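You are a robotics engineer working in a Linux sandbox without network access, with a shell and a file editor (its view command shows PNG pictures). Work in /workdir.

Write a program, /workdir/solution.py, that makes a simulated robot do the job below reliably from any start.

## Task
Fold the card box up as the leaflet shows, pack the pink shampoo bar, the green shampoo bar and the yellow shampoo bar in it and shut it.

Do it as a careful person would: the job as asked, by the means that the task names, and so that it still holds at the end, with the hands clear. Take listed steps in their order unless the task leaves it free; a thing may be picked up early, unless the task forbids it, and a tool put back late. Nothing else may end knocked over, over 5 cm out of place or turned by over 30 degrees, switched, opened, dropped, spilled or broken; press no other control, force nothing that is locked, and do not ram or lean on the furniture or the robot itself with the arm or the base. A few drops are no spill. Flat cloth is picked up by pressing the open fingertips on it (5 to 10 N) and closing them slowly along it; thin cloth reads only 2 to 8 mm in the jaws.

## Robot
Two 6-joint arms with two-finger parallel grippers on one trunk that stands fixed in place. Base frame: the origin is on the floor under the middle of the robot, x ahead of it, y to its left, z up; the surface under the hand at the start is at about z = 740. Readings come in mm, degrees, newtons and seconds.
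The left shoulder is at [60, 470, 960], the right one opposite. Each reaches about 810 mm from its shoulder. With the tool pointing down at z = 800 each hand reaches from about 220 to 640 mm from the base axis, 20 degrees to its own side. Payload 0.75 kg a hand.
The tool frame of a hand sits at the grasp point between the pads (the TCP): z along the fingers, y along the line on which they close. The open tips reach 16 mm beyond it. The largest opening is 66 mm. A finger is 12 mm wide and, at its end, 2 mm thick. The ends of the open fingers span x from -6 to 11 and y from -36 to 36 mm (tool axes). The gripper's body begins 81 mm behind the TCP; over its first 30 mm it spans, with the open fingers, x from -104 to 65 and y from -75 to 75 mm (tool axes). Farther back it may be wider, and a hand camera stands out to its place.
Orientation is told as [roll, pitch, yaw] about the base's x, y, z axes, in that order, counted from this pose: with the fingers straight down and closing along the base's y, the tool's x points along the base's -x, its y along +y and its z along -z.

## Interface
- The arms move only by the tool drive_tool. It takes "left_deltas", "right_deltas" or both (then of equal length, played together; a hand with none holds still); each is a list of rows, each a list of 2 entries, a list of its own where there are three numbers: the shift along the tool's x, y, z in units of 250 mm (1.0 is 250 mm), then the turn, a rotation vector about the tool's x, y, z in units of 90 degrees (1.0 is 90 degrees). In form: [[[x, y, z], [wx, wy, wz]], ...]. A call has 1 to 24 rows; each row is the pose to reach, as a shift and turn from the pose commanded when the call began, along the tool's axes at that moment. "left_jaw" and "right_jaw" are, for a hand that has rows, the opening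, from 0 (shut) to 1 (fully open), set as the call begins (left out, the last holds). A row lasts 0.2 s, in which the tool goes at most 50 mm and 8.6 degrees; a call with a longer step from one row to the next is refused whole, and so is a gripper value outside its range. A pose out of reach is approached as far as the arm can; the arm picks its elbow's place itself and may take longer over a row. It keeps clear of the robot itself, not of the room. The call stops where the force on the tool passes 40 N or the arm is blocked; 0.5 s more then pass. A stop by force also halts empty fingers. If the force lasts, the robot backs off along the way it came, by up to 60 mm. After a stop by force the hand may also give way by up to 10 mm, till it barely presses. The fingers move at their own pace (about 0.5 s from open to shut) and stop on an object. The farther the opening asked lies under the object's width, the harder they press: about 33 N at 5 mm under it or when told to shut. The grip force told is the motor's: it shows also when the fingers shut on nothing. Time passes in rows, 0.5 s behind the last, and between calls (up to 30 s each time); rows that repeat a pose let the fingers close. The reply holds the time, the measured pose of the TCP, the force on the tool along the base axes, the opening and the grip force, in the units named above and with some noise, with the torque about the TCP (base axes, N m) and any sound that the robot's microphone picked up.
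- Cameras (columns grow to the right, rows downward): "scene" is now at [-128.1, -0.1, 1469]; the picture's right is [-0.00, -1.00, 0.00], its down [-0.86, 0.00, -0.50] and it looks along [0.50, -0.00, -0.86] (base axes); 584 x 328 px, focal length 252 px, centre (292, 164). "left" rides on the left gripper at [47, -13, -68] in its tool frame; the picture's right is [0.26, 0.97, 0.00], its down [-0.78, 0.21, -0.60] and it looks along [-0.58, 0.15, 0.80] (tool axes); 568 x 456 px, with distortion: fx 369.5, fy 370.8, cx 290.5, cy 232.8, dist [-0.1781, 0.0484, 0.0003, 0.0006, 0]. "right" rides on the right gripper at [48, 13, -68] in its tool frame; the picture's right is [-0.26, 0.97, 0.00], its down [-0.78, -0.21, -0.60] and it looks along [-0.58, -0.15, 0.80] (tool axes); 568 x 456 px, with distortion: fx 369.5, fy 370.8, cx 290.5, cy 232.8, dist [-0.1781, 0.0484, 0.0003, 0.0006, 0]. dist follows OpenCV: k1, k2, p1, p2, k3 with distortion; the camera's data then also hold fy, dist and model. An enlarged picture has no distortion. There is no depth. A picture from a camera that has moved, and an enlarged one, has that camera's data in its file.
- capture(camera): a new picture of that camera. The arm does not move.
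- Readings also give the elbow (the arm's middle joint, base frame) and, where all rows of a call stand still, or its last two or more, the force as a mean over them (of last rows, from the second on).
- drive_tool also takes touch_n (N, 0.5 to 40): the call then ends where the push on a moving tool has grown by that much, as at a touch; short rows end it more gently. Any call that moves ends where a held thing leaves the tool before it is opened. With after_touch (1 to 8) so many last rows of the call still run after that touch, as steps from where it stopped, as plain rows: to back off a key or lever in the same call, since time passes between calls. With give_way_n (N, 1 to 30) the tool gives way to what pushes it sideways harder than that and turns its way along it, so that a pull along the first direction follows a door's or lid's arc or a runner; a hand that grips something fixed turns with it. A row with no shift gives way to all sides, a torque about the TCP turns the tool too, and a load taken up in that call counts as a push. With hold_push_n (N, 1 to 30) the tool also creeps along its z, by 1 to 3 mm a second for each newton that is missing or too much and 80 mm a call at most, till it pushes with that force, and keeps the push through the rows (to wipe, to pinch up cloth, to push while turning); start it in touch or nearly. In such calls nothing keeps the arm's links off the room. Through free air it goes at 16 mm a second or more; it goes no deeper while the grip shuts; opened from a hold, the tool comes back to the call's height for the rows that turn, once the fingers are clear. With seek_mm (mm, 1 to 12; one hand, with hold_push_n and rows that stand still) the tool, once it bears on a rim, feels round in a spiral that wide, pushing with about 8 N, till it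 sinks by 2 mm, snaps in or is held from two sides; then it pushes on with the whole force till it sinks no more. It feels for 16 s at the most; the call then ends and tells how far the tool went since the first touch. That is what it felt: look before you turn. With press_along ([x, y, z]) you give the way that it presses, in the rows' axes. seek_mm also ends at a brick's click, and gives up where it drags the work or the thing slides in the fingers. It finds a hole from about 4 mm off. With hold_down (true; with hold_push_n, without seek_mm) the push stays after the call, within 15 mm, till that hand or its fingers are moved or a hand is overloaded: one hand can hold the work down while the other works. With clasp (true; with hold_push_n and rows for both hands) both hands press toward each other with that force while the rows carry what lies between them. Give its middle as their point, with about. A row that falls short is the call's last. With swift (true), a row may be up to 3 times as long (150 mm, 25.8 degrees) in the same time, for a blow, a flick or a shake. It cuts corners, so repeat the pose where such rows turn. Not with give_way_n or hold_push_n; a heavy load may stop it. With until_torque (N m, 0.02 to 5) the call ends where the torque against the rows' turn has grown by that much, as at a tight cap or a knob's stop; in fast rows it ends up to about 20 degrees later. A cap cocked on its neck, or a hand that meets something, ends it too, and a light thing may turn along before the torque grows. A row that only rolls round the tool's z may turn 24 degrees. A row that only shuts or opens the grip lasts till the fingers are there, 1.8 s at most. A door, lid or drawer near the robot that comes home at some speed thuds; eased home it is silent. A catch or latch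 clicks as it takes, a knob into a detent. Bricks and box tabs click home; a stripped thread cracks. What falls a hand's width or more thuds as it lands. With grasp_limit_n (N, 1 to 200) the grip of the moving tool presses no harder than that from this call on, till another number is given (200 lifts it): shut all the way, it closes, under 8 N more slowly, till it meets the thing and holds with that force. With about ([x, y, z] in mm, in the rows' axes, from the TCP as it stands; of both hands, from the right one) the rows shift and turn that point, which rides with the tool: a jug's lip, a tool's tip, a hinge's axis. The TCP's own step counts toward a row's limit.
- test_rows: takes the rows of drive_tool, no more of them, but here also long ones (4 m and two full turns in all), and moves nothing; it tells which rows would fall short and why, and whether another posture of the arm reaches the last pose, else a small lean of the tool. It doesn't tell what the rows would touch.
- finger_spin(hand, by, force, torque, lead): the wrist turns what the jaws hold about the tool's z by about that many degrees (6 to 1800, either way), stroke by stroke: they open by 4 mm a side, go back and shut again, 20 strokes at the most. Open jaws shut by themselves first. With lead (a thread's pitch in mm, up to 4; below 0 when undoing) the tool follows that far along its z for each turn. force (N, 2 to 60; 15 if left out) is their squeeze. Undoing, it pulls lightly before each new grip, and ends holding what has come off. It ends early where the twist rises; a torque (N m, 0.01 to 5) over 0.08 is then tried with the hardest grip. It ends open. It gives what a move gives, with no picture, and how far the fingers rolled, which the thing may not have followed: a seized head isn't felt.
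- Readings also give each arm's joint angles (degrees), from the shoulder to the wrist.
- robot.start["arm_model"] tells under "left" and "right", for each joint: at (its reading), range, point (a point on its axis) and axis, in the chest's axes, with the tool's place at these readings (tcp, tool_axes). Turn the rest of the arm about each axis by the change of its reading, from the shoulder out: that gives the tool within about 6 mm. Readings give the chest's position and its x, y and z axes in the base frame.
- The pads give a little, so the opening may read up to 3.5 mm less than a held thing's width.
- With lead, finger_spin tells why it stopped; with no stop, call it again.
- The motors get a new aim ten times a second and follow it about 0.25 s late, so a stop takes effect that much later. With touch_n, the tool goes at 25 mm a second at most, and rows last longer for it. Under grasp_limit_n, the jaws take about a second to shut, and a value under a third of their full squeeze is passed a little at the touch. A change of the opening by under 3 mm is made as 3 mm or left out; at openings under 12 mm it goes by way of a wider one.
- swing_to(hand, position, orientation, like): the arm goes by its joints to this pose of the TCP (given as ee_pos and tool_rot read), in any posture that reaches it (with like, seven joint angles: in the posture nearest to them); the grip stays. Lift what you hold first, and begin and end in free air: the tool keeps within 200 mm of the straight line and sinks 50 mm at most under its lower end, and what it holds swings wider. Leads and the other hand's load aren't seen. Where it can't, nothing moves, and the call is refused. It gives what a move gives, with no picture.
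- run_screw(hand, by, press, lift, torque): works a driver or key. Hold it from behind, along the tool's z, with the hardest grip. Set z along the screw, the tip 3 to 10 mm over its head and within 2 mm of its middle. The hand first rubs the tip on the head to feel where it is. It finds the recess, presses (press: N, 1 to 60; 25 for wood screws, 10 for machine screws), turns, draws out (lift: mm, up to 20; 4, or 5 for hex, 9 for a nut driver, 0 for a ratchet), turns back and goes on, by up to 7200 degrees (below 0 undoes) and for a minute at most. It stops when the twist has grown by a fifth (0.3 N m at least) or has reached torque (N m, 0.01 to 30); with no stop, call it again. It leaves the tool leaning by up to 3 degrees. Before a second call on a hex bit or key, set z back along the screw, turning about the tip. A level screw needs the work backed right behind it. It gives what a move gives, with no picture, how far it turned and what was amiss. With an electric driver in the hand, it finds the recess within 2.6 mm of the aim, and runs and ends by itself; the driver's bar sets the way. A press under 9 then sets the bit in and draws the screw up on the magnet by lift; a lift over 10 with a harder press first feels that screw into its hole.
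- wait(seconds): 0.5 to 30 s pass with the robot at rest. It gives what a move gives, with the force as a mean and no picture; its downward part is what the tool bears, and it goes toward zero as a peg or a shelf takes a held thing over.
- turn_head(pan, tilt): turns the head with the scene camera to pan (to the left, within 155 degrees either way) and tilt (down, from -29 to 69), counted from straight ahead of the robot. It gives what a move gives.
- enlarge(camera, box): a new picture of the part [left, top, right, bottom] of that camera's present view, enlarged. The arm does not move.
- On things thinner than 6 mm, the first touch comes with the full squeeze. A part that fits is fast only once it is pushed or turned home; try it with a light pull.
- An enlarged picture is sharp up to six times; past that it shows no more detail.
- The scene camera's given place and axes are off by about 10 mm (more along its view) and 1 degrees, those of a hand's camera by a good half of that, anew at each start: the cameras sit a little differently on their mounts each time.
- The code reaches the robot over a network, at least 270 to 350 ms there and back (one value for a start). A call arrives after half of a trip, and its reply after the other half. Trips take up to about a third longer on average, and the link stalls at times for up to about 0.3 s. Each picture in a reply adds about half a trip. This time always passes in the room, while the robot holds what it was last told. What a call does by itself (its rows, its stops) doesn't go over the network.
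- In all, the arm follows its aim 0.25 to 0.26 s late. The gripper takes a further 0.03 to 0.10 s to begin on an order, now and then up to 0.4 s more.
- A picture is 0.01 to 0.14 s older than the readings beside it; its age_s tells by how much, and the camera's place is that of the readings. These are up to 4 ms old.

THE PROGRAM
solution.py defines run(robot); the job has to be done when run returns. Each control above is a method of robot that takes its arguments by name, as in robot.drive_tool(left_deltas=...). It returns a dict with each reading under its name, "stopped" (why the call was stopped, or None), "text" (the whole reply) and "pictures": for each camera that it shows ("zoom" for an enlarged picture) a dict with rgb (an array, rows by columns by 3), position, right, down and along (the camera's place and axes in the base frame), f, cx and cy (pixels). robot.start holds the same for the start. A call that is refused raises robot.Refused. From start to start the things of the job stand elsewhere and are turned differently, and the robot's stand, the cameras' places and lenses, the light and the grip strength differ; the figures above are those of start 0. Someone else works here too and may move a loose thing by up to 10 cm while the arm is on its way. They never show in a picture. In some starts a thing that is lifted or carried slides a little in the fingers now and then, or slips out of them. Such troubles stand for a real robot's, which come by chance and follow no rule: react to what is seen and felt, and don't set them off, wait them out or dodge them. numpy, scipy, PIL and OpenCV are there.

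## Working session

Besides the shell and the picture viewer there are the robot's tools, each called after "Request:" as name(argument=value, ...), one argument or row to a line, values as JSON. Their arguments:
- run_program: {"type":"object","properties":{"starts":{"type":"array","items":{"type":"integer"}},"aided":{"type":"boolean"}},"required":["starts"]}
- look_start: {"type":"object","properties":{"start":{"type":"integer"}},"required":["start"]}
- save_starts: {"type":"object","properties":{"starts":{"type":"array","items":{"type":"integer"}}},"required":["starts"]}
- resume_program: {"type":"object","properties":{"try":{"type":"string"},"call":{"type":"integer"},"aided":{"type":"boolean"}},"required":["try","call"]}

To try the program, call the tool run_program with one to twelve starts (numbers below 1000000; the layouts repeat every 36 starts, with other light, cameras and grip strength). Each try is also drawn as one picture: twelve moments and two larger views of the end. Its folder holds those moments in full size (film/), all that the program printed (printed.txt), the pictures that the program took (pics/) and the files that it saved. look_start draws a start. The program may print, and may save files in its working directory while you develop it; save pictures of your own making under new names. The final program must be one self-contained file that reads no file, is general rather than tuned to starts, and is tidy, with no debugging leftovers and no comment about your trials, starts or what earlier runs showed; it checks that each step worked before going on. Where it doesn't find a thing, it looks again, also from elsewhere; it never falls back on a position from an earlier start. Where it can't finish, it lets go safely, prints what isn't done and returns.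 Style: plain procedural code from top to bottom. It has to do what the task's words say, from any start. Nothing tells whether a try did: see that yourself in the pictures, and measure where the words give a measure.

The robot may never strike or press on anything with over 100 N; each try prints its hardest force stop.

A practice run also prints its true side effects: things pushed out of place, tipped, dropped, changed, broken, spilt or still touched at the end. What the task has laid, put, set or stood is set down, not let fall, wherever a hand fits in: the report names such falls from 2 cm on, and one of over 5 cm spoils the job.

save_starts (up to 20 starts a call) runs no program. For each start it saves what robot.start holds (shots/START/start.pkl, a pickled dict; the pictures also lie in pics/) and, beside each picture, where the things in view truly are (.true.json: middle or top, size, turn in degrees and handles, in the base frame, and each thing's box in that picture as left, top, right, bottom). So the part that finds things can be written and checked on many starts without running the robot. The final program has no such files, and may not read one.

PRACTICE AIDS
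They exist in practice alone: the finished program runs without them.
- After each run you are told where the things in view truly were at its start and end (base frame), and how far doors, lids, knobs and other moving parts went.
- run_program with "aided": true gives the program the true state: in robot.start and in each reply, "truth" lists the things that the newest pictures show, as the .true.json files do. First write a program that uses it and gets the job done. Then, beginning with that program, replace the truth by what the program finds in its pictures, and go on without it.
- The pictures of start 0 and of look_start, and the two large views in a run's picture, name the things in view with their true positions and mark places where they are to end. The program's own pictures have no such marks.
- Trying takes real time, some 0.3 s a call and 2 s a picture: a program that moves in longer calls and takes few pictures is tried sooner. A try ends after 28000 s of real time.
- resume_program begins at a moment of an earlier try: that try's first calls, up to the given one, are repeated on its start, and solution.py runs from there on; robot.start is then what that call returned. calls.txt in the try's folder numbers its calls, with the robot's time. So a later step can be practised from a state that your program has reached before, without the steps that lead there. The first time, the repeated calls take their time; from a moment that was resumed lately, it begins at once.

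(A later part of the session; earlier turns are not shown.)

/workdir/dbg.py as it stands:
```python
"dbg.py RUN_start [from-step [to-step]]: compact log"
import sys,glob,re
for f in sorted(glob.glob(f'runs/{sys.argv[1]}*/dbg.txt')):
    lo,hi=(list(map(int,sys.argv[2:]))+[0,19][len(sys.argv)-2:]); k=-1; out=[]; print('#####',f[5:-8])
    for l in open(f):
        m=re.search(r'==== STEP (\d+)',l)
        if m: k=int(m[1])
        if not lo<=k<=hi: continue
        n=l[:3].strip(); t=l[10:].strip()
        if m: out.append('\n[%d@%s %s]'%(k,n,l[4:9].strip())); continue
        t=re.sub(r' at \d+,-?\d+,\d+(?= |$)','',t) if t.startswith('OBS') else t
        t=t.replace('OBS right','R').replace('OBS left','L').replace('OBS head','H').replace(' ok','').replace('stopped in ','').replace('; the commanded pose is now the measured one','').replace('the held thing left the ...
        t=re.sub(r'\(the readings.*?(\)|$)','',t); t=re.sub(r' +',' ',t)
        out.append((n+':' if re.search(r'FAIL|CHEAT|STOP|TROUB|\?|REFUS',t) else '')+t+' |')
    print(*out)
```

```bash
cd /workdir && cat src/1_arm.py
```

```text
"""Fold the card box as its leaflet shows, pack the three shampoo bars in it and shut it.

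Lengths are in mm, angles in degrees and forces in newtons.  A pose is (position, rotation matrix).
The box frame lies in the middle of the base on the table: u runs along the front wall, v toward
the lid and z up.
"""
import itertools
import warnings
from types import SimpleNamespace

import cv2
import numpy as np
from scipy.optimize import least_squares
from scipy.spatial.transform import Rotation


class Trouble(Exception):
    """A step did not go as planned."""


# ---------------------------------------------------------------- vectors and rotations

UP = np.array([0., 0., 1.])
DOWN = np.diag([-1., 1., -1.])
HALF_TURN = np.diag([-1., -1., 1.])
TABLE = 740.


def vec(*values):
    return np.array(values, float)


def unit(v):
    return np.asarray(v, float) / np.linalg.norm(v)


def sin(a):
    return np.sin(np.radians(a))


def cos(a):
    return np.cos(np.radians(a))


def heading(d):
    return np.degrees(np.arctan2(d[1], d[0]))


def wrap(a):
    return (a + 180) % 360 - 180


def rot(w):
    """Matrix of a rotation vector."""
    return cv2.Rodrigues(np.radians(np.asarray(w, float)))[0]


def rotvec(R):
    return np.degrees(Rotation.from_matrix(R).as_rotvec())


def axes(z, y):
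    """Tool axes with the fingers along z, closing as nearly along y as can be."""
    z = unit(z)
    y = unit(y - z * (y @ z))
    return np.column_stack([np.cross(y, z), y, z])


def between(a, b, step, turn):
    """Evenly spaced poses that lead from a to b."""
    w = rotvec(b[1] @ a[1].T)
    n = int(np.ceil(max(np.linalg.norm(b[0] - a[0]) / step, np.linalg.norm(w) / turn, 1e-6)))
    return [(a[0] + (b[0] - a[0]) * k / n, rot(w * k / n) @ a[1]) for k in range(1, n + 1)]


# ---------------------------------------------------------------- arm model

HANDS = ('left', 'right')
SIGN = {'left': 1, 'right': -1}
SHOULDER = {hand: vec(60, 470 * SIGN[hand], 960) for hand in HANDS}
JOINT_LOW = vec(-175, -104, 2, -175, -105, -175)
JOINT_HIGH = vec(175, 70, 178, 175, 126, 175)
FRICTION = vec(.22, .75, .55, .25, .22, .3)
STIFFNESS = vec(80, 200, 240, 55, 110, 20)
LAST_LINK = np.array([[0, 0, 1.], [0, 1, 0], [-1, 0, 0]])
TIP = 16.
OPEN = 66.


def forward(hand, q):
    """Pose of the TCP, and a point on each joint's axis with its direction."""
    s = SIGN[hand]
    joint_axes = np.array([[0, 0, -s], [0, 1, 0], [0, 1, 0], [-s, 0, 0], [0, 1, 0], [-s, 0, 0]])
    links = [SHOULDER[hand], (0, 0, 0), (59.55, 0, 300), (0, 0, 0), (300, 0, 0), (0, 0, 0)]
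    p, R, points, directions = np.zeros(3), np.eye(3), [], []
    for link, axis, angle in zip(links, joint_axes, q - vec(0, 0, 90, 0, 0, 0)):
        p = p + R @ link
        points.append(p)
        directions.append(R @ axis)
        R = R @ rot(axis * angle)
    return p + R[:, 0] * 199.7, R @ LAST_LINK, np.array(points), np.array(directions)


def inverse(hand, p, R):
    """Joint angles with the wrist bent down, or None where the arm is too short."""
    s = SIGN[hand]
    wrist = p - R[:, 2] * 199.7 - SHOULDER[hand]
    upper, d = np.hypot(59.55, 300), np.linalg.norm(wrist)
    if not 60 < d < upper + 299.5:
        return None
    swing, rise = heading(wrist), np.degrees(np.arcsin(wrist[2] / d))
    high = rise + np.degrees(np.arccos((upper ** 2 + d * d - 9e4) / (2 * upper * d)))
    low = rise - np.degrees(np.arccos((9e4 + d * d - upper ** 2) / (600 * d)))
    rest = (rot(UP * swing) @ rot((0, -low, 0))).T @ R @ LAST_LINK.T
    a, b, c = Rotation.from_matrix(rest).as_euler('XYX', degrees=True)
    return vec(-s * swing, 78.773 - high, 11.227 + high - low, -s * a, b, -s * c)


def nearest_joints(hand, p, R, q):
    """Joint angles for a pose, found from a posture close to it."""
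    for _ in range(25):
        at, facing, points, directions = forward(hand, q)
        error = np.r_[p - at, 200 * np.radians(rotvec(R @ facing.T))]
        if np.abs(error).max() < .02:
            break
        J = np.vstack([np.cross(directions, at - points).T, 200 * directions.T])
        q = q + np.degrees(np.linalg.solve(J.T @ J + 25 * np.eye(6), J.T @ error))
    return q


def leeway(hand, p, R):
    """Degrees left to the nearest joint limit; below zero where the pose is out of reach."""
    q = inverse(hand, p, R)
    if q is None:
        return -99.
    return min((q - arms[hand].offset - JOINT_LOW).min(), (JOINT_HIGH + arms[hand].offset - q).min())


def comfortable(hand, p, R):
    """Whether a pose is well within reach, with a bent wrist and the gripper clear of the robot's plate."""
    q = inverse(hand, p, R)
    body = p + np.array([(0, 75, -96), (0, -75, -96), (65, 0, -81), (-65, 0, -81)]) @ R.T
    return (q is not None and np.all((q > JOINT_LOW + 3)[:5] & (q < JOINT_HIGH - 3)[:5]) and q[4] > 13
            and np.all((body[:, 0] > 188) | (body[:, 2] > 880)))


def lead(hand, q, way, push):
    """How far the soft joints' command must lead them: for weight, friction and a push of the tips."""
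    p, R, points, directions = forward(hand, q)

    def torque(at, force):
        return np.cross(directions, (at - points) / 1000) @ force

    elbow, wrist, gripper = (torque(at, -9.81 * UP) for at in (points[2], points[4], p - R @ (15, 0, 110)))
    sag = (vec(0, .144, 0, 0, 0, 0) * elbow + vec(0, .072, .09, 0, 0, 0) * wrist
           + vec(0, .104, .13, .585, .052, 0) * gripper)
    return FRICTION * way - sag + np.degrees(torque(p + TIP * R[:, 2], push) / STIFFNESS)


# ---------------------------------------------------------------- readings and motion

rig = SimpleNamespace(robot=None, reading={}, clicks=0, last=None, scene=None, scene_pose=None)
arms = {hand: SimpleNamespace(offset=np.zeros(6), mount=np.zeros(6), sent=None, aim=None, q=None,
                              way=np.zeros(6), stopped=False) for hand in HANDS}
NO_PUSH = np.zeros(3)


def call(control, **arguments):
    """Use one of the robot's controls and keep what it reads."""
    try:
        reply = getattr(rig.robot, control)(**arguments)
    except rig.robot.Refused as refusal:
        raise Trouble(f'{control} was refused: {refusal}') from None
    rig.reading.update(reply)
    rig.clicks += sum(line.count('click') for line in reply['text'].splitlines() if 'heard' in line)
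    return reply


def read_pose(hand):
    turned = Rotation.from_euler('xyz', rig.reading[hand + '_tool_rot'], degrees=True)
    return vec(*rig.reading[hand + '_ee_pos']), turned.as_matrix() @ DOWN


def read_joints(hand):
    return nearest_joints(hand, *read_pose(hand), np.delete(rig.reading[hand + '_joint angles'], 2))


def pose(hand):
    """Where the TCP truly is, after calibration."""
    return forward(hand, read_joints(hand) + arms[hand].offset)[:2]


def width(hand):
    return rig.reading[hand + '_width']


def fingertip(hand, side=0):
    p, R = pose(hand)
    return p + R @ (0, side * width(hand) / 2, TIP)


def tips_at(point, R, side=0, opening=0):
    """The pose that puts one fingertip (side 1 or -1), or the middle between both, on a point."""
    return point - R @ (0, side * opening / 2, TIP), R


def restart(hand, sent):
    """Go on from where the hand is now."""
    arm = arms[hand]
    arm.sent, arm.aim, arm.q, arm.way = sent, pose(hand), read_joints(hand) + arm.offset, np.zeros(6)


def settle(hand):
    """Send a known pose, since rows count from the last one sent.  Only for a hand in free air."""
    p, R = read_pose(hand)
    p = p + 15 * UP
    angles = Rotation.from_matrix(R @ DOWN).as_euler('xyz', degrees=True)
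    call('swing_to', hand=hand, position=p.tolist(), orientation=angles.tolist())
    arms[hand].stopped = False
    restart(hand, (p, R))


def plan_rows(hand, path, push, step, turn, still):
    """The commands that lead the true TCP along a path, each with the state that it leaves."""
    arm = arms[hand]
    sent, aim, q, way, rows = arm.sent, arm.aim, arm.q, arm.way, []
    for point in path:
        for aim in between(aim, point, step, turn):
            if leeway(hand, *aim) <= 0:
                raise Trouble(f'the {hand} hand does not reach {aim[0].round()}')
            goal = inverse(hand, *aim)
            if goal[4] < 12 or abs(goal[3] - q[3]) > 60:
                goal = nearest_joints(hand, *aim, q)
            way = way / 2 if still else np.clip(way + (goal - q) * 4, -1, 1)
            q = goal
            ahead = lead(hand, q, way, point[2] if len(point) > 2 else push)
            for sent in between(sent, forward(hand, q - arm.offset + ahead), 48, 8.4):
                rows.append((sent, aim, q, way))
    return rows


def drive(hand, path, jaw=None, push=NO_PUSH, hold=0, step=30, turn=6, still=False, **options):
    """Move through poses; a third entry of a pose, or push, is the force that the tips exert."""
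    arm, rig.last = arms[hand], hand
    rows = plan_rows(hand, path, push, step, turn, still)
    rows += rows[-1:] * hold
    if jaw is not None:
        options[hand + '_jaw'] = float(np.clip(jaw / OPEN, 0, 1))
    while rows:
        p, R = arm.sent
        options[hand + '_deltas'] = [[((sent[0] - p) @ R / 250).tolist(), (rotvec(R.T @ sent[1]) / 90).tolist()]
                                     for sent, *_ in rows[:24]]
        reply = call('drive_tool', **options)
        stopped = reply['stopped'] or next((key for key in reply if 'out of reach' in key), None)
        arm.stopped |= bool(stopped)
        if not stopped:
            arm.sent, arm.aim, arm.q, arm.way = rows[:24][-1]
            rows = rows[24:]
        elif 'left the tool' in stopped:
            # Sprung card that eases in the jaws ends a call as a lost load would; the path goes on.
            done = max(1, int(stopped.split('row ')[1].split()[0]) - 1)
            last, (p, R) = rows[done - 1], read_pose(hand)
            arm.sent = (p + 2 * UP, R)
            rows = [(sent, *last[1:]) for sent in between(arm.sent, last[0], 48, 8.4)] + rows[done:]
        else:
            restart(hand, read_pose(hand))
            raise Trouble(f'the {hand} hand was stopped: {stopped}')


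def go(hand, goal, **options):
    drive(hand, [goal], **options)


def grip(hand, opening, rows=3, **options):
    go(hand, arms[hand].aim, jaw=opening, hold=rows - 1, **options)


def rise(hand, by):
    go(hand, (pose(hand)[0] + by * UP, arms[hand].aim[1]))


def press(hand, goal, force):
    """Land on something and build the push up gently."""
    p, R = goal
    ramp = [(p, R, -UP * f) for f in np.linspace(0, force, 6)[1:]]
    drive(hand, [(p + 1.5 * UP, R)] + ramp, hold=1, still=True)


def travel(hand, goal, **options):
    """A long move by the joints that never sinks under its lower end."""
    if leeway(hand, *goal) <= 0:
        raise Trouble(f'the {hand} hand does not reach {goal[0].round()}')
    start, end = arms[hand].q, inverse(hand, *goal)
    poses = [forward(hand, q)[:2] for q in np.linspace(start, end, int(np.abs(end - start).max() / 3) + 2)]
    floor = min(poses[0][0][2], goal[0][2])
    poses = [(vec(p[0], p[1], max(p[2], floor)), R) for p, R in poses]
    path = poses[:1]
    for here, ahead in zip(poses[1:], poses[2:]):
        if len(between(path[-1], ahead, 38, 7.2)) > 1:
            path.append(here)
    drive(hand, path[1:] + poses[-1:], step=40, turn=7.5, **options)


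def park(hand):
    """Wait high in front of the shoulder, clear of the other hand and of the head's view."""
    place = SHOULDER[hand] + (250, 0, 70)
    if arms[hand].aim[0][2] < TABLE + 150:
        travel(hand, forward(hand, arms[hand].q - vec(0, 14, 0, 0, 0, 0))[:2])
    if np.linalg.norm(arms[hand].aim[0] - place) > 30:
        travel(hand, (place, DOWN), jaw=OPEN, grasp_limit_n=200)
    if arms[hand].stopped:
        settle(hand)
```

```bash
cd /workdir && cat src/4_fold.py
```

```text
# ---------------------------------------------------------------- working at a crease

def crease_at(hand, u, v, outward, facing=None):
    """A hand's way of working at a crease.  Its fingers close across the crease; the outer one is on
    the side of the panel that folds.  facing, if given, is the way that the tool's x should point."""
    crease = SimpleNamespace(hand=hand, origin=on_box(u, v, 0), out=along_box(*outward), side=1)
    x = tilted(crease, 0)[:, 0]
    wanted = along_box(*facing) if facing else SHOULDER[hand] - crease.origin
    if x @ wanted < 0:
        crease.side = -1
    return crease


def tilted(crease, tilt):
    """The tool's axes, tilted so that the fingers point outward."""
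    return axes(crease.out * sin(tilt) - UP * cos(tilt), crease.side * crease.out)


def inner_tip(crease, x, z, tilt, opening):
    """The pose with the inner fingertip at x outward from the crease and z over the table."""
    return tips_at(crease.origin + crease.out * x + UP * z, tilted(crease, tilt), -crease.side, opening)


def outer_tip(crease, x, z, tilt, opening):
    return tips_at(crease.origin + crease.out * x + UP * z, tilted(crease, tilt), crease.side, opening)


def tip_place(crease, which):
    """Where the inner (-1) or outer (1) fingertip is: outward from the crease, and over the table."""
    d = fingertip(crease.hand, which * crease.side) - crease.origin
    return vec(d @ crease.out, d[2])


def force(crease, outward, up):
    return crease.out * outward + UP * up


def turned(angle, x, z=0):
    """A point (x outward, z up) of a panel after the panel has turned about its crease."""
    return vec(x * cos(angle) - z * sin(angle), x * sin(angle) + z * cos(angle))


HINGE = vec(0, CARD / 2)


# ---------------------------------------------------------------- moving the box over the table

job = SimpleNamespace(near=0., far=0., obstacles=np.zeros((0, 3)), first_side=0, slots={})
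WHOLE, BUILT = (-145, 145, -172, 290, 0), (-104, 104, -80, 290, 0)


def intrusion(p, yaw, room):
    """How deep the board, the bars or the far end of the free table reach into the room that a step
    needs: rectangles (u, u, v, v, height under which things do no harm)."""
    depth = max(0, corners(p, yaw)[:, 0].max() - job.far)
    u, v, z = ((job.obstacles - p) @ rot(UP * yaw)).T
    for u0, u1, v0, v1, height in room:
        depth += np.min([u - u0, u1 - u, v - v0, v1 - v], axis=0)[z > height].max(initial=0)
    return depth


def carried(goal, p, yaw):
    """A pose at the box, were the box moved to another place."""
    R = rot(UP * (yaw - box.yaw))
    return p + R @ (goal[0] - box.p), R @ goal[1]


def choose_place(wish, poses, room, yaws):
    """The place nearest to a wish where the hands reach these poses and there is room, and its cost."""
    def cost(place):
        p, yaw = place
        stays = 25 * (p is box.p)
        return np.linalg.norm(p[:2] - wish) + 3 * abs(wrap(yaw - 180)) + 20 * intrusion(p, yaw, room) - stays

    def works(place):
        moved = [(hand, *carried(goal, *place)) for hand, goal in poses]
        tips = [p + R @ (0, side * OPEN / 2, TIP) for _, p, R in moved for side in (1, -1)]
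        return (all(tip[0] > job.near or tip[2] > TABLE + 15 for tip in tips)
                and all(comfortable(*goal) for goal in moved))

    nearest = max(290, 10 * int(job.near / 10) + 50)
    places = [(vec(x, y, TABLE), yaw) for x in range(nearest, 490, 10) for y in range(-330, 0, 10) for yaw in yaws]
    costs = sorted((cost(place), k) for k, place in enumerate(places + [(box.p, box.yaw)]))
    for value, k in costs:
        place = places[k] if k < len(places) else (box.p, box.yaw)
        if works(place):
            return value, place
    return np.inf, None


def lean_on(hand, point, toward, lean, push, facing=None):
    """Hold the card down with the shut fingers, which point down and along the box direction toward."""
    crease = crease_at(hand, *point, toward, facing)
    travel(hand, inner_tip(crease, 0, 75, lean, 0), jaw=0, grasp_limit_n=200)
    go(hand, inner_tip(crease, 0, 11, lean, 0))
    press(hand, inner_tip(crease, 0, CARD, lean, 0), push)


def drag(hand, start, by):
    """Slide a thing over the table under a light press at a point of its top."""
    def tip(at):
        outward = (at - SHOULDER[hand]) * (1, 1, 0)
        lean = np.clip(np.linalg.norm(outward) / 6 - 75, 0, 26 if hand == 'right' else 42)
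        return tips_at(at, axes(unit(outward) * sin(lean) - UP * cos(lean), np.cross(UP, outward)))

    travel(hand, tip(start + 72 * UP), jaw=0, grasp_limit_n=200)
    go(hand, tip(start + 8 * UP))
    press(hand, tip(start), 7)
    drive(hand, [tip(at) for at in np.linspace(start, start + 1.05 * by, 6)[1:]], push=5 * unit(by) - 7 * UP,
          step=15, hold=1)
    rise(hand, 90)


def side_pinch(s, v, facing, radius=24):
    angle = box.angle['side', s]
    return inner_tip(crease_at('right', 96.5 * s, v, (s, 0), (0, facing)), *HINGE + turned(angle, radius), angle - 90, 0)


def carry(p, yaw):
    """Take a raised side by its faces and slide the box to a place.  A half turn goes in two parts,
    with the lid passing on the robot's side."""
    turn = wrap(yaw - box.yaw - 80) + 80
    if turn > 110:
        carry((box.p + p) / 2, box.yaw + turn / 2)
        look()
        return carry(p, yaw)
    ways = []
    for swerve, s, facing, v in itertools.product((0, 25), (1, -1), (1, -1), (30, -20)):
        hold, places = side_pinch(s, v, facing), []
        for share in np.linspace(0, 1, 11)[1:]:
            at, toward = box.p + (p - box.p) * share, box.yaw + turn * share
            over = max(0, corners(at, toward)[:, 0].max() - job.far - 10)
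            places.append((at + vec(swerve * sin(180 * share) - over * (share < 1), 0, 0), toward))
        path = [carried((hold[0] + 2 * UP, hold[1]), *place) for place in places]
        if box.angle['side', s] > 60 and all(comfortable('right', *goal) for goal in [hold] + path):
            rolls = [inverse('right', *goal)[5] for goal in [hold] + path]
            if np.abs(rolls).max() < 170 and np.abs(np.diff(rolls)).max() < 90:
                ways.append((np.abs(rolls).mean() - v + 10 * swerve, side_pinch(s, v, facing, 85), hold, path))
    if not ways:
        raise Trouble('there is no way to move the box')
    _, hover, hold, path = min(ways, key=lambda way: way[0])
    travel('right', hover, jaw=36, grasp_limit_n=200)
    go('right', hold)
    grip('right', 0, 4)
    if not 1 < width('right') < 6:
        raise Trouble('the side was missed')
    drive('right', path + [carried(hold, p, yaw)], step=20, turn=5, hold=1)
    box.p, box.yaw = p, yaw
    grip('right', 30, 2)
    rise('right', 70)


def bring(wish, poses, room):
    """Put the box where the next step can be done, unless it is there already."""
    look()
    handle = max((-1, 1), key=lambda s: box.angle['side', s] > 60)
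    _, place = choose_place(wish, poses + [('right', side_pinch(handle, 30, 1))], room, range(160, 211, 10))
    if not place:
        raise Trouble('there is no place for the next step')
    if place[0] is not box.p:
        carry(*place)
        look()


# ---------------------------------------------------------------- folding a panel up with one hand
#
# The inner fingertip holds the card down beside the crease.  The outer pad is shut against the
# panel's edge, and the hand tilts about the inner tip, which lifts the edge by friction.  The card
# springs part of the way back, so it takes a few strokes; the last one shuts the fingers on the
# upright panel and bends it far enough over to stay square.

def depth_on_pad(length, inset, angle, tilt):
    return length * sin(angle - tilt) - inset * sin(tilt) - CARD / 2 * cos(tilt)


def span(length, inset, angle, tilt):
    """The opening between an inner tip inset from the crease and the edge of a panel at this angle."""
    return (turned(angle - tilt, length, -CARD / 2)[0] + inset * cos(tilt) - CARD / 2 * sin(tilt)
            - .105 * max(0, depth_on_pad(length, inset, angle, tilt)))


def feel_level(crease, inset):
    """Stand the inner tip on the card and the outer one on the table.  Returns height and tilt."""
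    hand, push = crease.hand, force(crease, 0, -19)
    go(hand, inner_tip(crease, -inset, 9, 2, OPEN))
    press(hand, inner_tip(crease, -inset, CARD, 2, OPEN), 19)
    card = tip_place(crease, -1)[1]
    go(hand, outer_tip(crease, OPEN - inset, card - 2.5, -4.5, OPEN), push=push, hold=1, turn=2.5)
    table = tip_place(crease, 1)[1]
    tilt = level = np.degrees((table - card) / OPEN) + .35
    for _ in range(3):
        go(hand, inner_tip(crease, -inset, card, tilt, OPEN), push=push, hold=1, turn=1.5)
        inner, outer = tip_place(crease, -1)[1], tip_place(crease, 1)[1]
        if -.1 < outer - table < .9 and inner - card < .3:
            break
        tilt += level - np.degrees((outer - inner) / OPEN)
    return card, tilt


def stroke(crease, length, angle, top, curl):
    """One stroke on a panel that stands at this angle."""
    hand = crease.hand
    if angle < 6:
        inset = 56 - length
        travel(hand, inner_tip(crease, -inset, 70, 2, OPEN), jaw=OPEN, grasp_limit_n=200)
        z, level = feel_level(crease, inset)
        angle, top = 0, min(top, 29)
    else:
        inset, level = min(31, 62 - turned(angle, length, -CARD / 2)[0]), 1
        opening = min(OPEN, span(length, inset, angle, level) + 8)
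        travel(hand, inner_tip(crease, -inset, 70, level, OPEN), jaw=OPEN, grasp_limit_n=200)
        go(hand, inner_tip(crease, -inset, 9, level, OPEN))
        if opening < OPEN:
            go(hand, inner_tip(crease, -inset, 9, level, opening), jaw=opening, hold=1)
        press(hand, inner_tip(crease, -inset, CARD, level, opening), 19)
        z = tip_place(crease, -1)[1]
    go(hand, inner_tip(crease, -inset, z, level, span(length, inset, angle, level)), jaw=0, grasp_limit_n=9,
       push=force(crease, -1.5, -19), hold=6, still=True)
    inset = width(hand) - span(length, 0, angle, level)
    crease.origin = crease.origin + crease.out * (tip_place(crease, -1)[0] + inset)
    depth = max(1, depth_on_pad(length, inset, angle, level))

    def lifted(tilt):
        return np.degrees(np.arcsin(min(1, (depth + inset * sin(tilt) + CARD / 2 * cos(tilt)) / length)))

    def opening_at(tilt):
        return span(length, inset, tilt + min(62, lifted(tilt)), tilt) - tilt / 20

    drive(hand, [inner_tip(crease, -inset, z, tilt, opening_at(tilt)) for tilt in np.linspace(level, top, 15)[1:]],
          jaw=opening_at(top) - 7, push=force(crease, -3, -19), hold=1)
    opening = width(hand)
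    if curl and angle > 35 and (lifted(top) > 55 or opening < opening_at(top) - 6):
        while opening > curl + 1 and width(hand) < opening + 4:
            opening = max(curl, opening - 6)
            go(hand, inner_tip(crease, -inset, z, top, opening + 1), jaw=opening - 2, grasp_limit_n=22,
               push=force(crease, -5, -17), hold=1, still=True)
    call('wait', seconds=3)
    first = min(OPEN, width(hand) + 4)
    for opening in np.linspace(first, OPEN, int((OPEN - first + 11.5) / 12) + 1):
        go(hand, inner_tip(crease, -inset, z, top, opening), jaw=opening, push=force(crease, 0, -9), still=True)
    drive(hand, [inner_tip(crease, -inset, 30, top, OPEN), inner_tip(crease, 8 - inset, 70, 0, OPEN)])


def stroke_poses(u, v, outward, length, top):
    """The poses of a stroke that ask most of the right arm."""
    crease = crease_at('right', u, v, outward)
    return ([('right', inner_tip(crease, length - 54, CARD, -5, OPEN))]
            + [('right', inner_tip(crease, -31, CARD, top - less, 30)) for less in (0, 8, 16)])


def look_at_crease(u, v, outward):
    R = tilted(crease_at('right', u, v, outward), 0)
    look(*[((u + outward[0] * x, v + outward[1] * x, 15), rot(UP * turn) @ R) for x, turn in ((10, 0), (30, 20))])


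def fold_up(name, u, v, outward, length, target, top, curl):
    """Stroke a panel until it stands at the target angle, or nearly so after several full strokes."""
    full = 0
    for _ in range(10):
        angle = box.angle[name]
        if angle >= target - 1.5 * full:
            return
        full += angle > target - 10
        expect(sweep(name, max(-2, angle - 16), min(108, angle + 70)))
        for ear in hanging_on([name]) - {name}:
            if angle > 30:
                expect(sweep(ear, -14, 0))
        stroke(crease_at('right', u, v, outward), length, angle, top, curl)
        look_at_crease(u, v, outward)
    raise Trouble(f'the panel stays at {box.angle[name]:.0f} degrees')


def side_poses(s):
    return stroke_poses(96.5 * s, 0, (s, 0), 45, 42)


def raise_side(s):
    fold_up(('side', s), 96.5 * s, 0, (s, 0), 45, 86.5, 42, 5)


def raise_first_side():
    """Slide the blank to where one of its sides can be raised, and raise that."""
    look()
    plans = []
    for s in (1, -1):
        cost, place = choose_place((340, -200), side_poses(s), [WHOLE], [box.yaw])
        plans.append((cost + 50 * (along_box(s, 0)[0] < 0) - 3 * box.angle['side', s], s, place))
    _, job.first_side, place = min(plans, key=lambda plan: plan[0])
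    if not place:
        raise Trouble('there is no place to begin')
    if place[0] is not box.p:
        drag('right', on_box(0, 20, CARD), place[0] - box.p)
        box.p = place[0]
        look()
    raise_side(job.first_side)


def raise_other_side():
    """With the first side as a handle, turn the blank square for the other."""
    bring((375, -215), side_poses(-job.first_side), [WHOLE])
    raise_side(-job.first_side)


# ---------------------------------------------------------------- the four ears

EARS = [('back ear', -1), ('front ear', -1), ('back ear', 1), ('front ear', 1)]
EAR_GOAL = {'back ear': 90, 'front ear': 88.5}


def ear_pose(ear, angle, height, flip):
    """The pose that pinches an ear by its faces, from above, when it stands at this angle."""
    s, end = ear[1], 1 if ear[0] == 'back ear' else -1
    up = along_box(s * cos(89), 0, sin(89))
    out = along_box(0, end) * cos(angle) + along_box(-s * sin(89), 0, cos(89)) * sin(angle)
    return tips_at(on_box(96.5 * s, 68.2 * end, CARD / 2) + up * height + out * 38, axes(-up, np.cross(-up, flip * out)))


def turn_ear(ear, farthest):
    """Pinch an ear, turn it well past square, and let it go where it is to stand."""
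    def room(flip):
        poses = [ear_pose(ear, angle, 37, flip) for angle in np.linspace(-10, 168, 16)]
        least = min(leeway('right', *goal) for goal in poses)
        smooth = least > 0 and np.abs(np.diff([inverse('right', *goal) for goal in poses], axis=0)).max() < 40
        return min(12, least) + flip / 10 if smooth else -99

    flip, start, goal = max((1, -1), key=room), box.angle[ear], EAR_GOAL[ear[0]]
    expect(sweep(ear, start - 16, 104))
    travel('right', ear_pose(ear, start, 78, flip), jaw=30, grasp_limit_n=200)
    go('right', ear_pose(ear, start, 37, flip))
    grip('right', 0, 4)
    if width('right') > 1:
        for a, b, rest in ((start, farthest, 15), (farthest, goal, 0)):
            arc = np.linspace(a, b, int(abs(b - a) / 7) + 2)[1:]
            drive('right', [ear_pose(ear, angle, 37, flip) for angle in arc], turn=8, hold=rest)
        box.angle[ear] = goal
        expect(sweep(ear, 56, 104))
    grip('right', 20, 2)
    rise('right', 50)


def fold_ears():
    """The left hand holds the blank down while the right one turns the ears in."""
    holder = inner_tip(crease_at('left', -10, -155, (0, 1)), 0, CARD, 32, 0)
    poses = [('right', ear_pose(ear, angle, 37, 1)) for ear in EARS for angle in (0, 80, 160)]
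    bring((372, -215), poses + [('left', holder)], [WHOLE, (-45, 25, -205, -150, 12)])
    lean_on('left', (-10, -155), (0, 1), 32, 14, (1, 0))
    farthest = {ear: 161 if ear[0] == 'back ear' else 156 for ear in EARS}
    for _ in range(4):
        amiss = [ear for ear in EARS if abs(box.angle[ear] - EAR_GOAL[ear[0]]) > 3.5]
        if not amiss:
            rise('left', 80)
            park('left')
            return
        for ear in amiss:
            short = EAR_GOAL[ear[0]] - box.angle[ear]
            if 0 < short < 20:
                farthest[ear] = min(170, farthest[ear] + 1.7 * short)
            turn_ear(ear, farthest[ear] if short > 0 else 70 + 2 * short)
        look()
    raise Trouble('the ears do not stand square')
```

```bash
cd /workdir && cat src/6_pack.py
```

```text
# ---------------------------------------------------------------- the shampoo bars

COLOURS = ('pink', 'green', 'yellow')
HUES = {'pink': (.4, -.3), 'green': (-.31, .17), 'yellow': (.04, .57),
        'board': (-.17, -.12), 'label': (-.06, -.15), 'table': (0, 0), 'card': (.09, .1)}
BAR = np.array([(x, y, z) for x, y in [(25, 23), (23, 25), (-23, 25), (-25, 23), (-25, -23), (-23, -25),
                                      (23, -25), (25, -23)] for z in (1, 19)], float)
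SLOTS = (54, 0, -55)
HOLD = 8.
HULL = np.array(list(itertools.product(np.linspace(-104, 100, 7), np.linspace(-75, 75, 5), (-68, -111))))


def hue_mask(picture, *names):
    """Where one of these is the nearest hue.  Card in deep shade is nearly yellow, but darker and redder."""
    hue, light = picture['hue'], picture['layers'][..., 0]
    light = light - np.percentile(light, 80)
    distances = {name: np.linalg.norm(hue - usual, axis=2) for name, usual in HUES.items()}
    distances['yellow'][hue @ (-1.2, 1) + .3 * light < .2] = np.inf
    nearest = np.argmin(list(distances.values()), axis=0)
    return np.uint8(np.isin(nearest, [list(HUES).index(name) for name in names]) & (light > -1.5))


def on_level(picture, camera, pixels, z):
    """The points at height z that these pixels show."""
    rays = rays_of(picture, pixels) @ camera[1].T
    return camera[0] + rays * (z - camera[0][2]) / np.minimum(rays[..., 2:], -.01)


def in_box_axes(p):
    return (p - box.p) @ rot(UP * box.yaw)


def in_box(p):
    return np.all(np.abs(in_box_axes(p)[:2]) < (92, 68))


def floor_under(p):
    board = np.linalg.norm(job.obstacles[:, :2] - p[:2], axis=1) < 10
    return TABLE + (CARD if in_box(p) else 8 * board.any())


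def find_bar(picture, camera, colour, foot=None):
    """The foot and turn of a bar, from a block fitted to the outline of its colour; or None.
    foot is the height of a bar that does not lie on anything."""
    speck = int(max(1, 1.2 * picture['f'] / (camera[0][2] - (foot or TABLE)))) * 2 + 1
    mask = cv2.morphologyEx(hue_mask(picture, colour), cv2.MORPH_OPEN, np.ones((speck, speck)))
    pixels = np.argwhere(mask)[:, ::-1].astype(float)
    if len(pixels) < 60:
        return None
    points = on_level(picture, camera, pixels, (foot or TABLE) + 22)
    cells = np.int32((points[:, :2] + (0, 800)) / 4).clip(0, 399)
    plan = np.zeros((400, 400), np.uint8)
    plan[cells[:, 0], cells[:, 1]] = 1
    count, groups = cv2.connectedComponents(cv2.dilate(plan, np.ones((7, 7))))
    ways = np.array([(cos(a), sin(a)) for a in range(0, 360, 10)]).T
    bars = []
    for k in range(1, count):
        own = groups[cells[:, 0], cells[:, 1]] == k
        size, middle = np.ptp(points[own, :2], axis=0), points[own].mean(0)
        if size.min() < 25 or size.max() > 115 or not 150 < middle[0] < 760:
            continue
        z, extent = foot or floor_under(middle), (pixels[own] @ ways).max(0) + .5
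        scale = np.linalg.norm(middle - camera[0]) / picture['f']
        unhidden = BAR[:, 2] > (11 if in_box(middle) and not foot else 0)

        def misfit(x):
            block = project(picture, camera, (x[0], x[1], z) + BAR @ rot(UP * x[2]).T) @ ways - extent
            return scale * (block.max(0).clip(max=0) + block[unhidden].max(0).clip(min=0) / 2)

        for yaw in (0, 30, 60):
            fit = least_squares(misfit, (*middle[:2], yaw), loss='soft_l1', diff_step=1e-4)
            bars.append(SimpleNamespace(p=vec(*fit.x[:2], z), yaw=fit.x[2], error=np.abs(fit.fun).mean()))
    return min((bar for bar in bars if bar.error < 4), key=lambda bar: bar.error, default=None)


def table_picture():
    return scene_picture(np.array([(440, -200, TABLE), (440, 330, TABLE)]), 230)


def survey():
    """Find the bars and their board, and note how far the table is known to be free."""
    picture = table_picture()
    bars = [find_bar(picture, rig.scene_pose, colour) for colour in COLOURS]
    bars = [bar for bar in bars if bar]
    if not bars:
        raise Trouble('no shampoo bar is in sight')
    y, x = np.mgrid[-200:201:4, -200:201:4]
    points = np.dstack([x, y, 0 * x]) + (*np.mean([bar.p[:2] for bar in bars], axis=0), TABLE + 8)
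    mask = hue_mask(picture, 'board', 'label', *COLOURS) & (picture['layers'][..., 2] > 0)
    mask = sample(mask, project(picture, rig.scene_pose, points))[..., 0]
    mask = cv2.morphologyEx(cv2.morphologyEx(mask, cv2.MORPH_CLOSE, np.ones((3, 3))), cv2.MORPH_OPEN, np.ones((5, 5)))
    _, groups = cv2.connectedComponents(mask)
    under = [groups.flat[np.linalg.norm(points - bar.p, axis=2).argmin()] for bar in bars]
    board = points[np.isin(groups, under) & (mask > 0) & (np.hypot(x, y) < 185)]
    tops = [bar.p + BAR[1::2] @ rot(UP * bar.yaw).T + 8 * UP for bar in bars]
    job.obstacles = np.vstack([board[::3], *tops])


def grasp_axes(toward, lean):
    """The tool's axes, leaning about the line on which it closes, with the camera on the low side."""
    return axes(toward * sin(lean) - UP * cos(lean), np.cross(UP, toward))


def lean_in_box(u):
    """How far the hand may lean in the box, with the near side and the other bars under it."""
    return 20 if u > 30 else 32


def bar_pose(u, lean, height=0):
    """The pose that holds a bar over its place."""
    allowed = min(lean, lean_in_box(u))
    height += 25 * sin(lean - allowed)
    return tips_at(on_box(u, 0, CARD + HOLD + height), grasp_axes(along_box(-1, 0), allowed))


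def off_the_table(p, R):
    """How deep the hand would reach into the room beyond the board, where a low shelf stands."""
    x, y, z = (p + HULL @ R.T).T
    end = max(310, job.obstacles[:, 1].max() + 15)
    return np.min([x - 510, y - end, TABLE + 125 - z], axis=0).max(initial=0)


def plan_grasp(bar, u):
    """The least lean at which the left hand reaches both a bar and its place, and the grasp."""
    ways = []
    for lean, k in itertools.product(range(0, 45, 4), range(4)):
        toward = rot(UP * (bar.yaw + 90 * k)) @ (1, 0, 0)
        grasp = tips_at(bar.p + HOLD * UP, grasp_axes(toward, lean))
        room = min(4, leeway('left', *grasp), leeway('left', *bar_pose(u - 8, lean)))
        merit = 20 * room - lean + 10 * toward @ unit(bar.p - SHOULDER['left']) - 5 * off_the_table(*grasp)
        if not in_box(bar.p) or toward @ along_box(-1, 0) > .7 and lean <= lean_in_box(in_box_axes(bar.p)[0]):
            ways.append((merit, lean, grasp))
    return max(ways, key=lambda way: way[0])[1:]


def locate_bar(colour):
    """Find a bar from the head, or else from the left hand."""
    for hand in HANDS:
        park(hand)
    bar = find_bar(table_picture(), rig.scene_pose, colour)
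    for target in (box.p, vec(300, 120, TABLE), vec(480, 150, TABLE), vec(380, 350, TABLE)):
        if not bar:
            R = rot(UP * heading(target - SHOULDER['left'])) @ DOWN
            bar = find_bar(*glance('left', target, R, 300), colour)
    if not bar:
        raise Trouble(f'the {colour} bar is not in sight')
    return bar


def bar_in_fingers(colour, foot):
    """Where a bar with its foot at this height is, seen from the left fingertips."""
    bar = find_bar(*look_now('left'), colour, foot)
    return bar and (bar.p - fingertip('left')) * (1, 1, 0)


def holds_bar():
    return 42 < width('left') < 55


def take_bar(colour, grasp):
    """Grip a bar by its sides, unless it is no longer where it was."""
    p, R = grasp
    travel('left', (p - 70 * R[:, 2], R), jaw=OPEN, grasp_limit_n=15)
    go('left', grasp, step=20, hold=1)
    offset = bar_in_fingers(colour, floor_under(fingertip('left')))
    if offset is None or np.linalg.norm(offset) > 9:
        return False
    grip('left', 0, 6)
    return holds_bar()


def place_bar(colour, u, lean):
    """Carry a held bar low over the table and lift it over the wall.  It goes down clear of its
    neighbour, then up to that and onto the base."""
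    (p, R), tips = arms['left'].aim, fingertip('left')
    held_at, clear = tips[2] - floor_under(tips), u - 6 * (u < 30)
    over, R_over = bar_pose(clear, lean, 52)
    go('left', (p + 30 * R[:, 2] / R[2, 2], R))
    if not in_box(p):
        before = over + along_box(0, -120)
        if (p - before) @ along_box(0, -1) > 0:
            travel('left', (vec(*before[:2], p[2] + 30), R_over))
        go('left', (vec(*arms['left'].aim[0][:2], over[2]), arms['left'].aim[1]))
        if not holds_bar():
            return
        travel('left', (over, R_over))
    go('left', bar_pose(clear, lean, 28), hold=1)
    if not holds_bar():
        return
    offset = bar_in_fingers(colour, fingertip('left')[2] - held_at)
    shift = 0 if offset is None else np.clip(offset @ along_box(1, 0), -14, 14)
    steps = [bar_pose(at - shift, lean, height)[0] for at, height in ((clear, 28), (clear, 7), (u, 7), (u, 0))]
    drive('left', [(step, R_over) for step in steps], push=-UP, step=10, hold=1)


def pack_bar(colour, u):
    """Put a bar in its place, and again until it is seen there."""
    for attempt in range(8):
        bar = locate_bar(colour)
        park('left')
        look()
        if in_box(bar.p):
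            bar = find_bar(scene_picture(corners(box.p, box.yaw), 20), rig.scene_pose, colour)
        else:
            p, R = plan_grasp(bar, u)[1]
            bar = find_bar(*look_from('left', p - 100 * R[:, 2], R), colour)
        if not bar:
            continue
        if np.all(np.abs(in_box_axes(bar.p)[:2] - (u, 0)) < (5 + attempt, 20)):
            return
        lean, grasp = plan_grasp(bar, u)
        if leeway('left', *grasp) < 2 and not in_box(bar.p):
            drag('left', bar.p + 22 * UP, 75 * unit((job.obstacles.mean(0) - bar.p) * (1, 1, 0)))
            continue
        if take_bar(colour, grasp):
            try:
                place_bar(colour, u, lean)
            except Trouble:
                rise('left', 25)
                drive('left', [(vec(*grasp[0][:2], arms['left'].aim[0][2]), grasp[1]), grasp], hold=1)
        grip('left', 60)
        rise('left', 90)
    raise Trouble(f'the {colour} bar is not in its place')


def pack_bars():
    """Pack the bars in a row, each the farther from the robot the farther it lay."""
    if not job.slots:
        far = sorted(COLOURS, key=lambda colour: np.linalg.norm(locate_bar(colour).p - SHOULDER['left']))
        job.slots = dict(zip(far, SLOTS))
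    for colour, u in job.slots.items():
        pack_bar(colour, u)
    for colour in COLOURS:
        if not in_box(locate_bar(colour).p):
            raise Trouble(f'the {colour} bar is not in the box')
```

```bash
cd /workdir && cat src/3_look.py
```

```text
# ---------------------------------------------------------------- looking

LENS = {'left': (vec(47, -13, -68), unit((-.58, .15, .8))), 'right': (vec(48, 13, -68), unit((-.58, -.15, .8)))}
PLATE = [(1, 0, 0, 180), (0, 0, 1, 836), (0, 0, -1, -810)]
OUTLINE = np.array([(u, v, CARD) for *_, outline in PANELS.values() for u, v in outline])
OUTLINE_PANEL = np.array([k for k, (*_, outline) in enumerate(PANELS.values()) for _ in outline])


def spread(place=(0, 0, 0), camera=(0, 0, 0, 0, 0, 0), creases=0):
    return np.r_[place, camera, 0, np.zeros(len(NAMES) - 1) + creases]


def corners(p, yaw):
    """All corners of the box as it is folded now, were it to stand at this place."""
    return p + placed(folded(box.angle), OUTLINE_PANEL, OUTLINE) @ rot(UP * yaw).T


def scene_picture(points, margin):
    """An enlarged picture from the head that shows these points and a margin round them."""
    around = [points + vec(x, y, 0) * margin for x in (-1, 1) for y in (-1, 1)]
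    pixels = project(rig.scene, rig.scene_pose, np.vstack(around))
    size = vec(*rig.scene['rgb'].shape[1::-1])
    half = size / 2 * min(1, (np.ptp(pixels, axis=0) / size).max())
    middle = np.clip((pixels.min(0) + pixels.max(0)) / 2, half, size - half)
    reply = call('enlarge', camera='scene', box=[int(x) for x in np.r_[middle - half, middle + half]])
    return prepare(reply['pictures']['zoom'], [(rig.scene_pose, PLATE)])


def finger(side, opening):
    """A finger's wedge in the tool frame, a little enlarged."""
    return [(0, 0, 1, TIP + 1), (1, 0, .3, 11.5), (-1, 0, .3, 11.5),
            (0, -side, -.1, -opening / 2), (0, side, .45, opening / 2 + 10.5)]


def hand_picture(hand):
    """A picture from a hand, with the joint readings and the camera's told place on the gripper."""
    picture = call('capture', camera=hand)['pictures'][hand]
    (p, R), (at, facing), arm = read_pose(hand), camera_of(picture), arms[hand]
    picture = {**picture, 'hand': hand, 'joints': read_joints(hand), 'mount': ((at - p) @ R, R.T @ facing)}
    mount = (picture['mount'][0] + arm.mount[:3], rot(arm.mount[3:]) @ picture['mount'][1])
    return prepare(picture, [(hand_camera(picture, arm.offset, arm.mount), PLATE)]
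                   + [(mount, finger(side, width(hand))) for side in (1, -1)])


def hand_camera(picture, offset, mount):
    p, R = forward(picture['hand'], picture['joints'] + offset)[:2]
    at, facing = picture['mount']
    return p + R @ (at + mount[:3]), R @ rot(mount[3:]) @ facing


def view_of(hand, target, R, distance):
    """The pose from which the hand's camera looks straight at a target."""
    at, along = LENS[hand]
    return target - R @ (at + along * distance), R


def find_blank():
    """Find the flat blank anywhere before the robot, from the head alone."""
    for pan, tilt in ((0, 58), (-15, 52), (15, 64)):
        call('turn_head', pan=pan, tilt=tilt)
        rig.scene = call('capture', camera='scene')['pictures']['scene']
        rig.scene_pose = camera_of(rig.scene)
        box.p = vec(380, -130, TABLE)
        picture = scene_picture(box.p + np.array([(0, 250, 0), (0, -300, 0)]), 260)
        box.p, box.yaw = search(picture, rig.scene_pose, 260, np.arange(0, 360, 3.), cell=4.)
        fit = blank_from_head()
        if fit:
            return fit
    raise Trouble('the blank was not found')


def blank_from_head():
    """Fit the flat blank and the head's camera to each other."""
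    picture = scene_picture(corners(box.p, box.yaw), 25)
    places = [search(picture, rig.scene_pose, 24, box.yaw + np.arange(-4, 4.1)), (box.p, box.yaw)]
    fits = [refine(picture, rig.scene_pose, *place, box.angle, spread((30, 30, 3), (15, 15, 15, 1, 1, 1)))
            for place in places]
    fit = max(filter(None, fits), key=lambda fit: fit.quality, default=None)
    if not fit or fit.quality < .55:
        return None
    box.p, box.yaw = fit.p, fit.yaw
    place_head(fit)
    return fit


def place_head(fit):
    R = rot(UP * box.yaw)
    rig.scene_pose = (box.p + R @ fit.eye[0], R @ fit.eye[1])


def calibration_views(hand, count=11):
    """Safe and well spread poses from which the hand's camera sees the blank."""
    chance, views = np.random.default_rng(0), []
    for _ in range(20000):
        target = on_box(chance.uniform(-80, 80), chance.uniform(-110, 200), 0)
        tipped = rot(rot(UP * chance.uniform(0, 360)) @ (chance.uniform(0, 45), 0, 0))
        p, R = view_of(hand, target, tipped @ rot(UP * chance.uniform(0, 360)) @ DOWN, chance.uniform(190, 270))
        if (R @ LENS[hand][1])[2] < -.72 and p[2] > TABLE + 100 and 280 < p[0] < 480 and leeway(hand, p, R) > 10:
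            q = inverse(hand, p, R)
            if q[2] > 25 and abs(q[3]) < 80 and q[4] > 25 and abs(q[5]) < 150:
                views.append((q[5], (p, R)))
        if len(views) == count:
            break
    return [view for _, view in sorted(views, key=lambda view: view[0])]


def sighting(picture, reach):
    """Where a hand's camera stood relative to the blank, and the weight of that measurement."""
    arm = arms[picture['hand']]
    camera = hand_camera(picture, arm.offset, arm.mount)
    p, yaw = search(picture, camera, reach, box.yaw + np.linspace(-1, 1, 11) * reach / 6)
    fit = refine(picture, in_box_frame(camera, p, yaw), np.zeros(3), 0, box.angle,
                 spread(camera=(30, 30, 30, 6, 6, 6)), reaches=(14, 10, 6, 4, 3, 3))
    if not fit or fit.quality < .55:
        return None
    doubt = np.linalg.inv(fit.information) + np.diag([.4, .4, .4, .01, .01, .01])
    return picture, fit.eye, np.linalg.cholesky(np.linalg.inv(doubt)).T


def fit_arms(sightings):
    """The joint offsets, camera mounts and place of the blank that explain all sightings."""
    usual = np.r_[np.tile([3] * 6 + [5] * 3 + [.8] * 3, 2), 40, 40, 4]

    def misfit(x):
        errors = [x / usual]
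        for picture, eye, weight in sightings:
            own = x[:24].reshape(2, 2, 6)[HANDS.index(picture['hand'])]
            at, facing = in_box_frame(hand_camera(picture, *own), box.p + vec(*x[24:26], 0), box.yaw + x[26])
            errors.append(weight @ np.r_[at - eye[0], rotvec(facing @ eye[1].T)])
        return np.concatenate(errors)

    x = np.zeros(27)
    for loss in ('soft_l1', 'cauchy'):
        x = least_squares(misfit, x, loss=loss, f_scale=2.5, x_scale=usual, max_nfev=25).x
    for hand, own in zip(HANDS, x[:24].reshape(2, 2, 6)):
        arms[hand].offset, arms[hand].mount = own
    errors = np.linalg.norm(misfit(x)[27:].reshape(-1, 6), axis=1)
    box.p, box.yaw = box.p + vec(*x[24:26], 0), box.yaw + x[26]
    return errors


def calibrate():
    """Measure both arms and all three cameras against the flat blank."""
    for _ in range(3):
        before = find_blank()
        pictures = []
        for hand in HANDS:
            for view in calibration_views(hand):
                travel(hand, view, hold=1)
                pictures.append(hand_picture(hand))
            park(hand)
        after = blank_from_head()
        if not after or np.linalg.norm(after.eye[1].T @ after.eye[0] - before.eye[1].T @ before.eye[0]) > 6:
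            continue
        for reach in (60, 20):
            sightings = list(filter(None, (sighting(picture, reach) for picture in pictures)))
            errors = fit_arms(sightings)
        good = [picture['hand'] for (picture, _, _), error in zip(sightings, errors) if error < 8]
        for hand in HANDS:
            restart(hand, arms[hand].sent)
        if min(good.count(hand) for hand in HANDS) >= 6:
            place_head(after)
            return
    raise Trouble('the arms could not be measured against the blank')


def expect(options):
    """Note that some creases may have turned, to one of these sets of angles."""
    box.unsure = {names: guess for names, guess in box.unsure.items() if not set(names) & set(options[0])}
    box.unsure[tuple(options[0])] = SimpleNamespace(options=options, scores=0, doubt=np.inf)


def sweep(name, low, high):
    return [{name: angle} for angle in np.arange(low, high + 1., 2)]


def doubted():
    return [name for names in box.unsure for name in names]


def observe(picture, camera, places, place_spread, camera_spread):
    """Update the box from a picture, if it shows it well.  What several pictures show of a doubted
    crease adds up, and its angle is taken from the one that shows it best."""
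    bent = hanging_on(doubted() + [name for name in NAMES if abs(box.angle[name]) > 5])
    loose = np.array([name in bent for name in NAMES[1:]])
    fits = [refine(picture, camera, *place, box.angle, spread(place_spread, camera_spread, 1.5 * loose), doubted())
            for place in places]
    fit = max(filter(None, fits), key=lambda fit: fit.quality, default=None)
    if not fit or fit.quality < .45:
        return False
    angle, scores = dict(fit.angle), {}
    for names, guess in sorted(box.unsure.items(), key=lambda item: NAMES.index(item[0][0])):
        scores[names] = guess.scores + supports(picture, fit.eye, angle, guess.options)
        angle.update(guess.options[scores[names].argmax()])
    fit = refine(picture, camera, fit.p, fit.yaw, angle, spread(place_spread, camera_spread, 3 * loose), (), (4, 3, 3))
    if not fit or fit.doubt[:2].max() > 2:
        return False
    box.p, box.yaw = fit.p, fit.yaw
    for names, guess in list(box.unsure.items()):
        doubt, guess.scores = fit.doubt[9 + NAMES.index(names[0])], scores[names]
        if doubt < guess.doubt or abs(angle[names[0]] - box.angle[names[0]]) > 8:
            box.angle.update({name: fit.angle[name] for name in names})
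            guess.doubt = doubt
        totals = np.array([list(shape.values()) for shape in guess.options]).cumsum(1)[:, [0, -1]]
        rivals = np.abs(totals - totals[guess.scores.argmax()]).max(1) > 14
        if guess.scores.max() > guess.scores[rivals].max(initial=0) + 2 and guess.doubt < 1.2:
            del box.unsure[names]
    return True


def glance(hand, target, R, distance):
    return look_from(hand, view_of(hand, target, R, distance)[0], R)


def look_from(hand, p, R):
    """A picture from a hand, and its camera; from higher up or nearer the shoulder if need be."""
    p = vec(*p[:2], max(p[2], TABLE + 105))
    inward = unit((SHOULDER[hand] - p) * (1, 1, 0))
    views = [(p + inward * back + (out, 0, 0), R) for back in range(0, 121, 20) for out in (0, 40)]
    travel(hand, next((view for view in views if comfortable(hand, *view)), views[0]), jaw=OPEN, hold=1)
    return look_now(hand)


def look_now(hand):
    picture = hand_picture(hand)
    return picture, hand_camera(picture, arms[hand].offset, arms[hand].mount)


def seen_from_head(reach):
    picture = scene_picture(corners(box.p, box.yaw), reach)
    yaws = box.yaw + np.linspace(-1, 1, 2 * (reach // 10) + 5) * (4 + reach / 5)
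    places = [search(picture, rig.scene_pose, reach, yaws, skip) for skip in {(), tuple(doubted())}]
    return observe(picture, rig.scene_pose, places + [(box.p, box.yaw)], (8, 8, 3), (.5, .5, .5, .02, .02, .02))


def seen_from_hand(hand, target, R):
    return observe(*glance(hand, on_box(*target), R, 270), [(box.p, box.yaw)], (2.5, 2.5, 1), (.01, .01, 1.5, .3, .3, .01))


def look(*views):
    """Find the box from the head, farther afield if it is not where it was.  Creases that the head
    cannot make out are looked at with the right hand: from these views first, then from others."""
    park('right')
    if not (seen_from_head(20) or seen_from_head(130)):
        raise Trouble('the box is not seen as it should be')
    for target, R in views or [((0, 0, 20), rot(UP * turn) @ DOWN) for turn in (90, 10)]:
        if box.unsure:
            seen_from_hand('right', target, R)
    box.unsure = {}
    park('right')
```

```bash
cd /workdir && export OMP_NUM_THREADS=1 OPENBLAS_NUM_THREADS=1 && python3 dbg.py 086_start27 10 10 | cut -c1-200 | head -80; ls runs | tail -15
```

```text
##### 086_start27

[10@678 1567s] BAR head pink at 344,440,748 e0.9 off [1. 3. 0.] 0 tilt 0 | BAR head green at 340,349,748 e0.4 off [1. 2. 0.] 0 tilt 0 | BAR head yellow at 337,260,748 e1.3 off [1. 2. 0.] -1 tilt 0 | B
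[10@829 1829s] BAR head pink at 277,-68,740 e0.9 off [1. 2. 0.] 0 tilt 0 | H -1 -2 0.1 B 29/38 L 11/-1 P 53/58 | BAR left pink at 276,-72,740 e1.8 off [ 0. -1. 0.] -2 tilt 0 | > take_bar pink | BAR le
[10@847 1865s] BAR head pink at 276,-68,740 e0.8 off [0. 2. 0.] 0 tilt 0 | H -1 -2 0.1 B 29/39 L 11/-1 P 53/58 | BAR left pink at 274,-69,740 e0.1 off [-1. 2. 0.] -0 tilt 0 | > take_bar pink | BAR lef
[10@957 2059s] BAR head pink at 274,-69,740 e0.7 off [1. 2. 0.] 1 tilt 0 | H -1 -1 0.4 B 29/38 L 11/-1 P 53/58 | BAR left pink at 271,-70,740 e0.2 off [-2. 2. 0.] 1 tilt 0 | > take_bar pink | BAR left
085_start6
085_start8
085_start9
086_start13
086_start14
086_start16
086_start17
086_start18
086_start20
086_start21
086_start24
086_start25
086_start26
086_start27
086_start35
```

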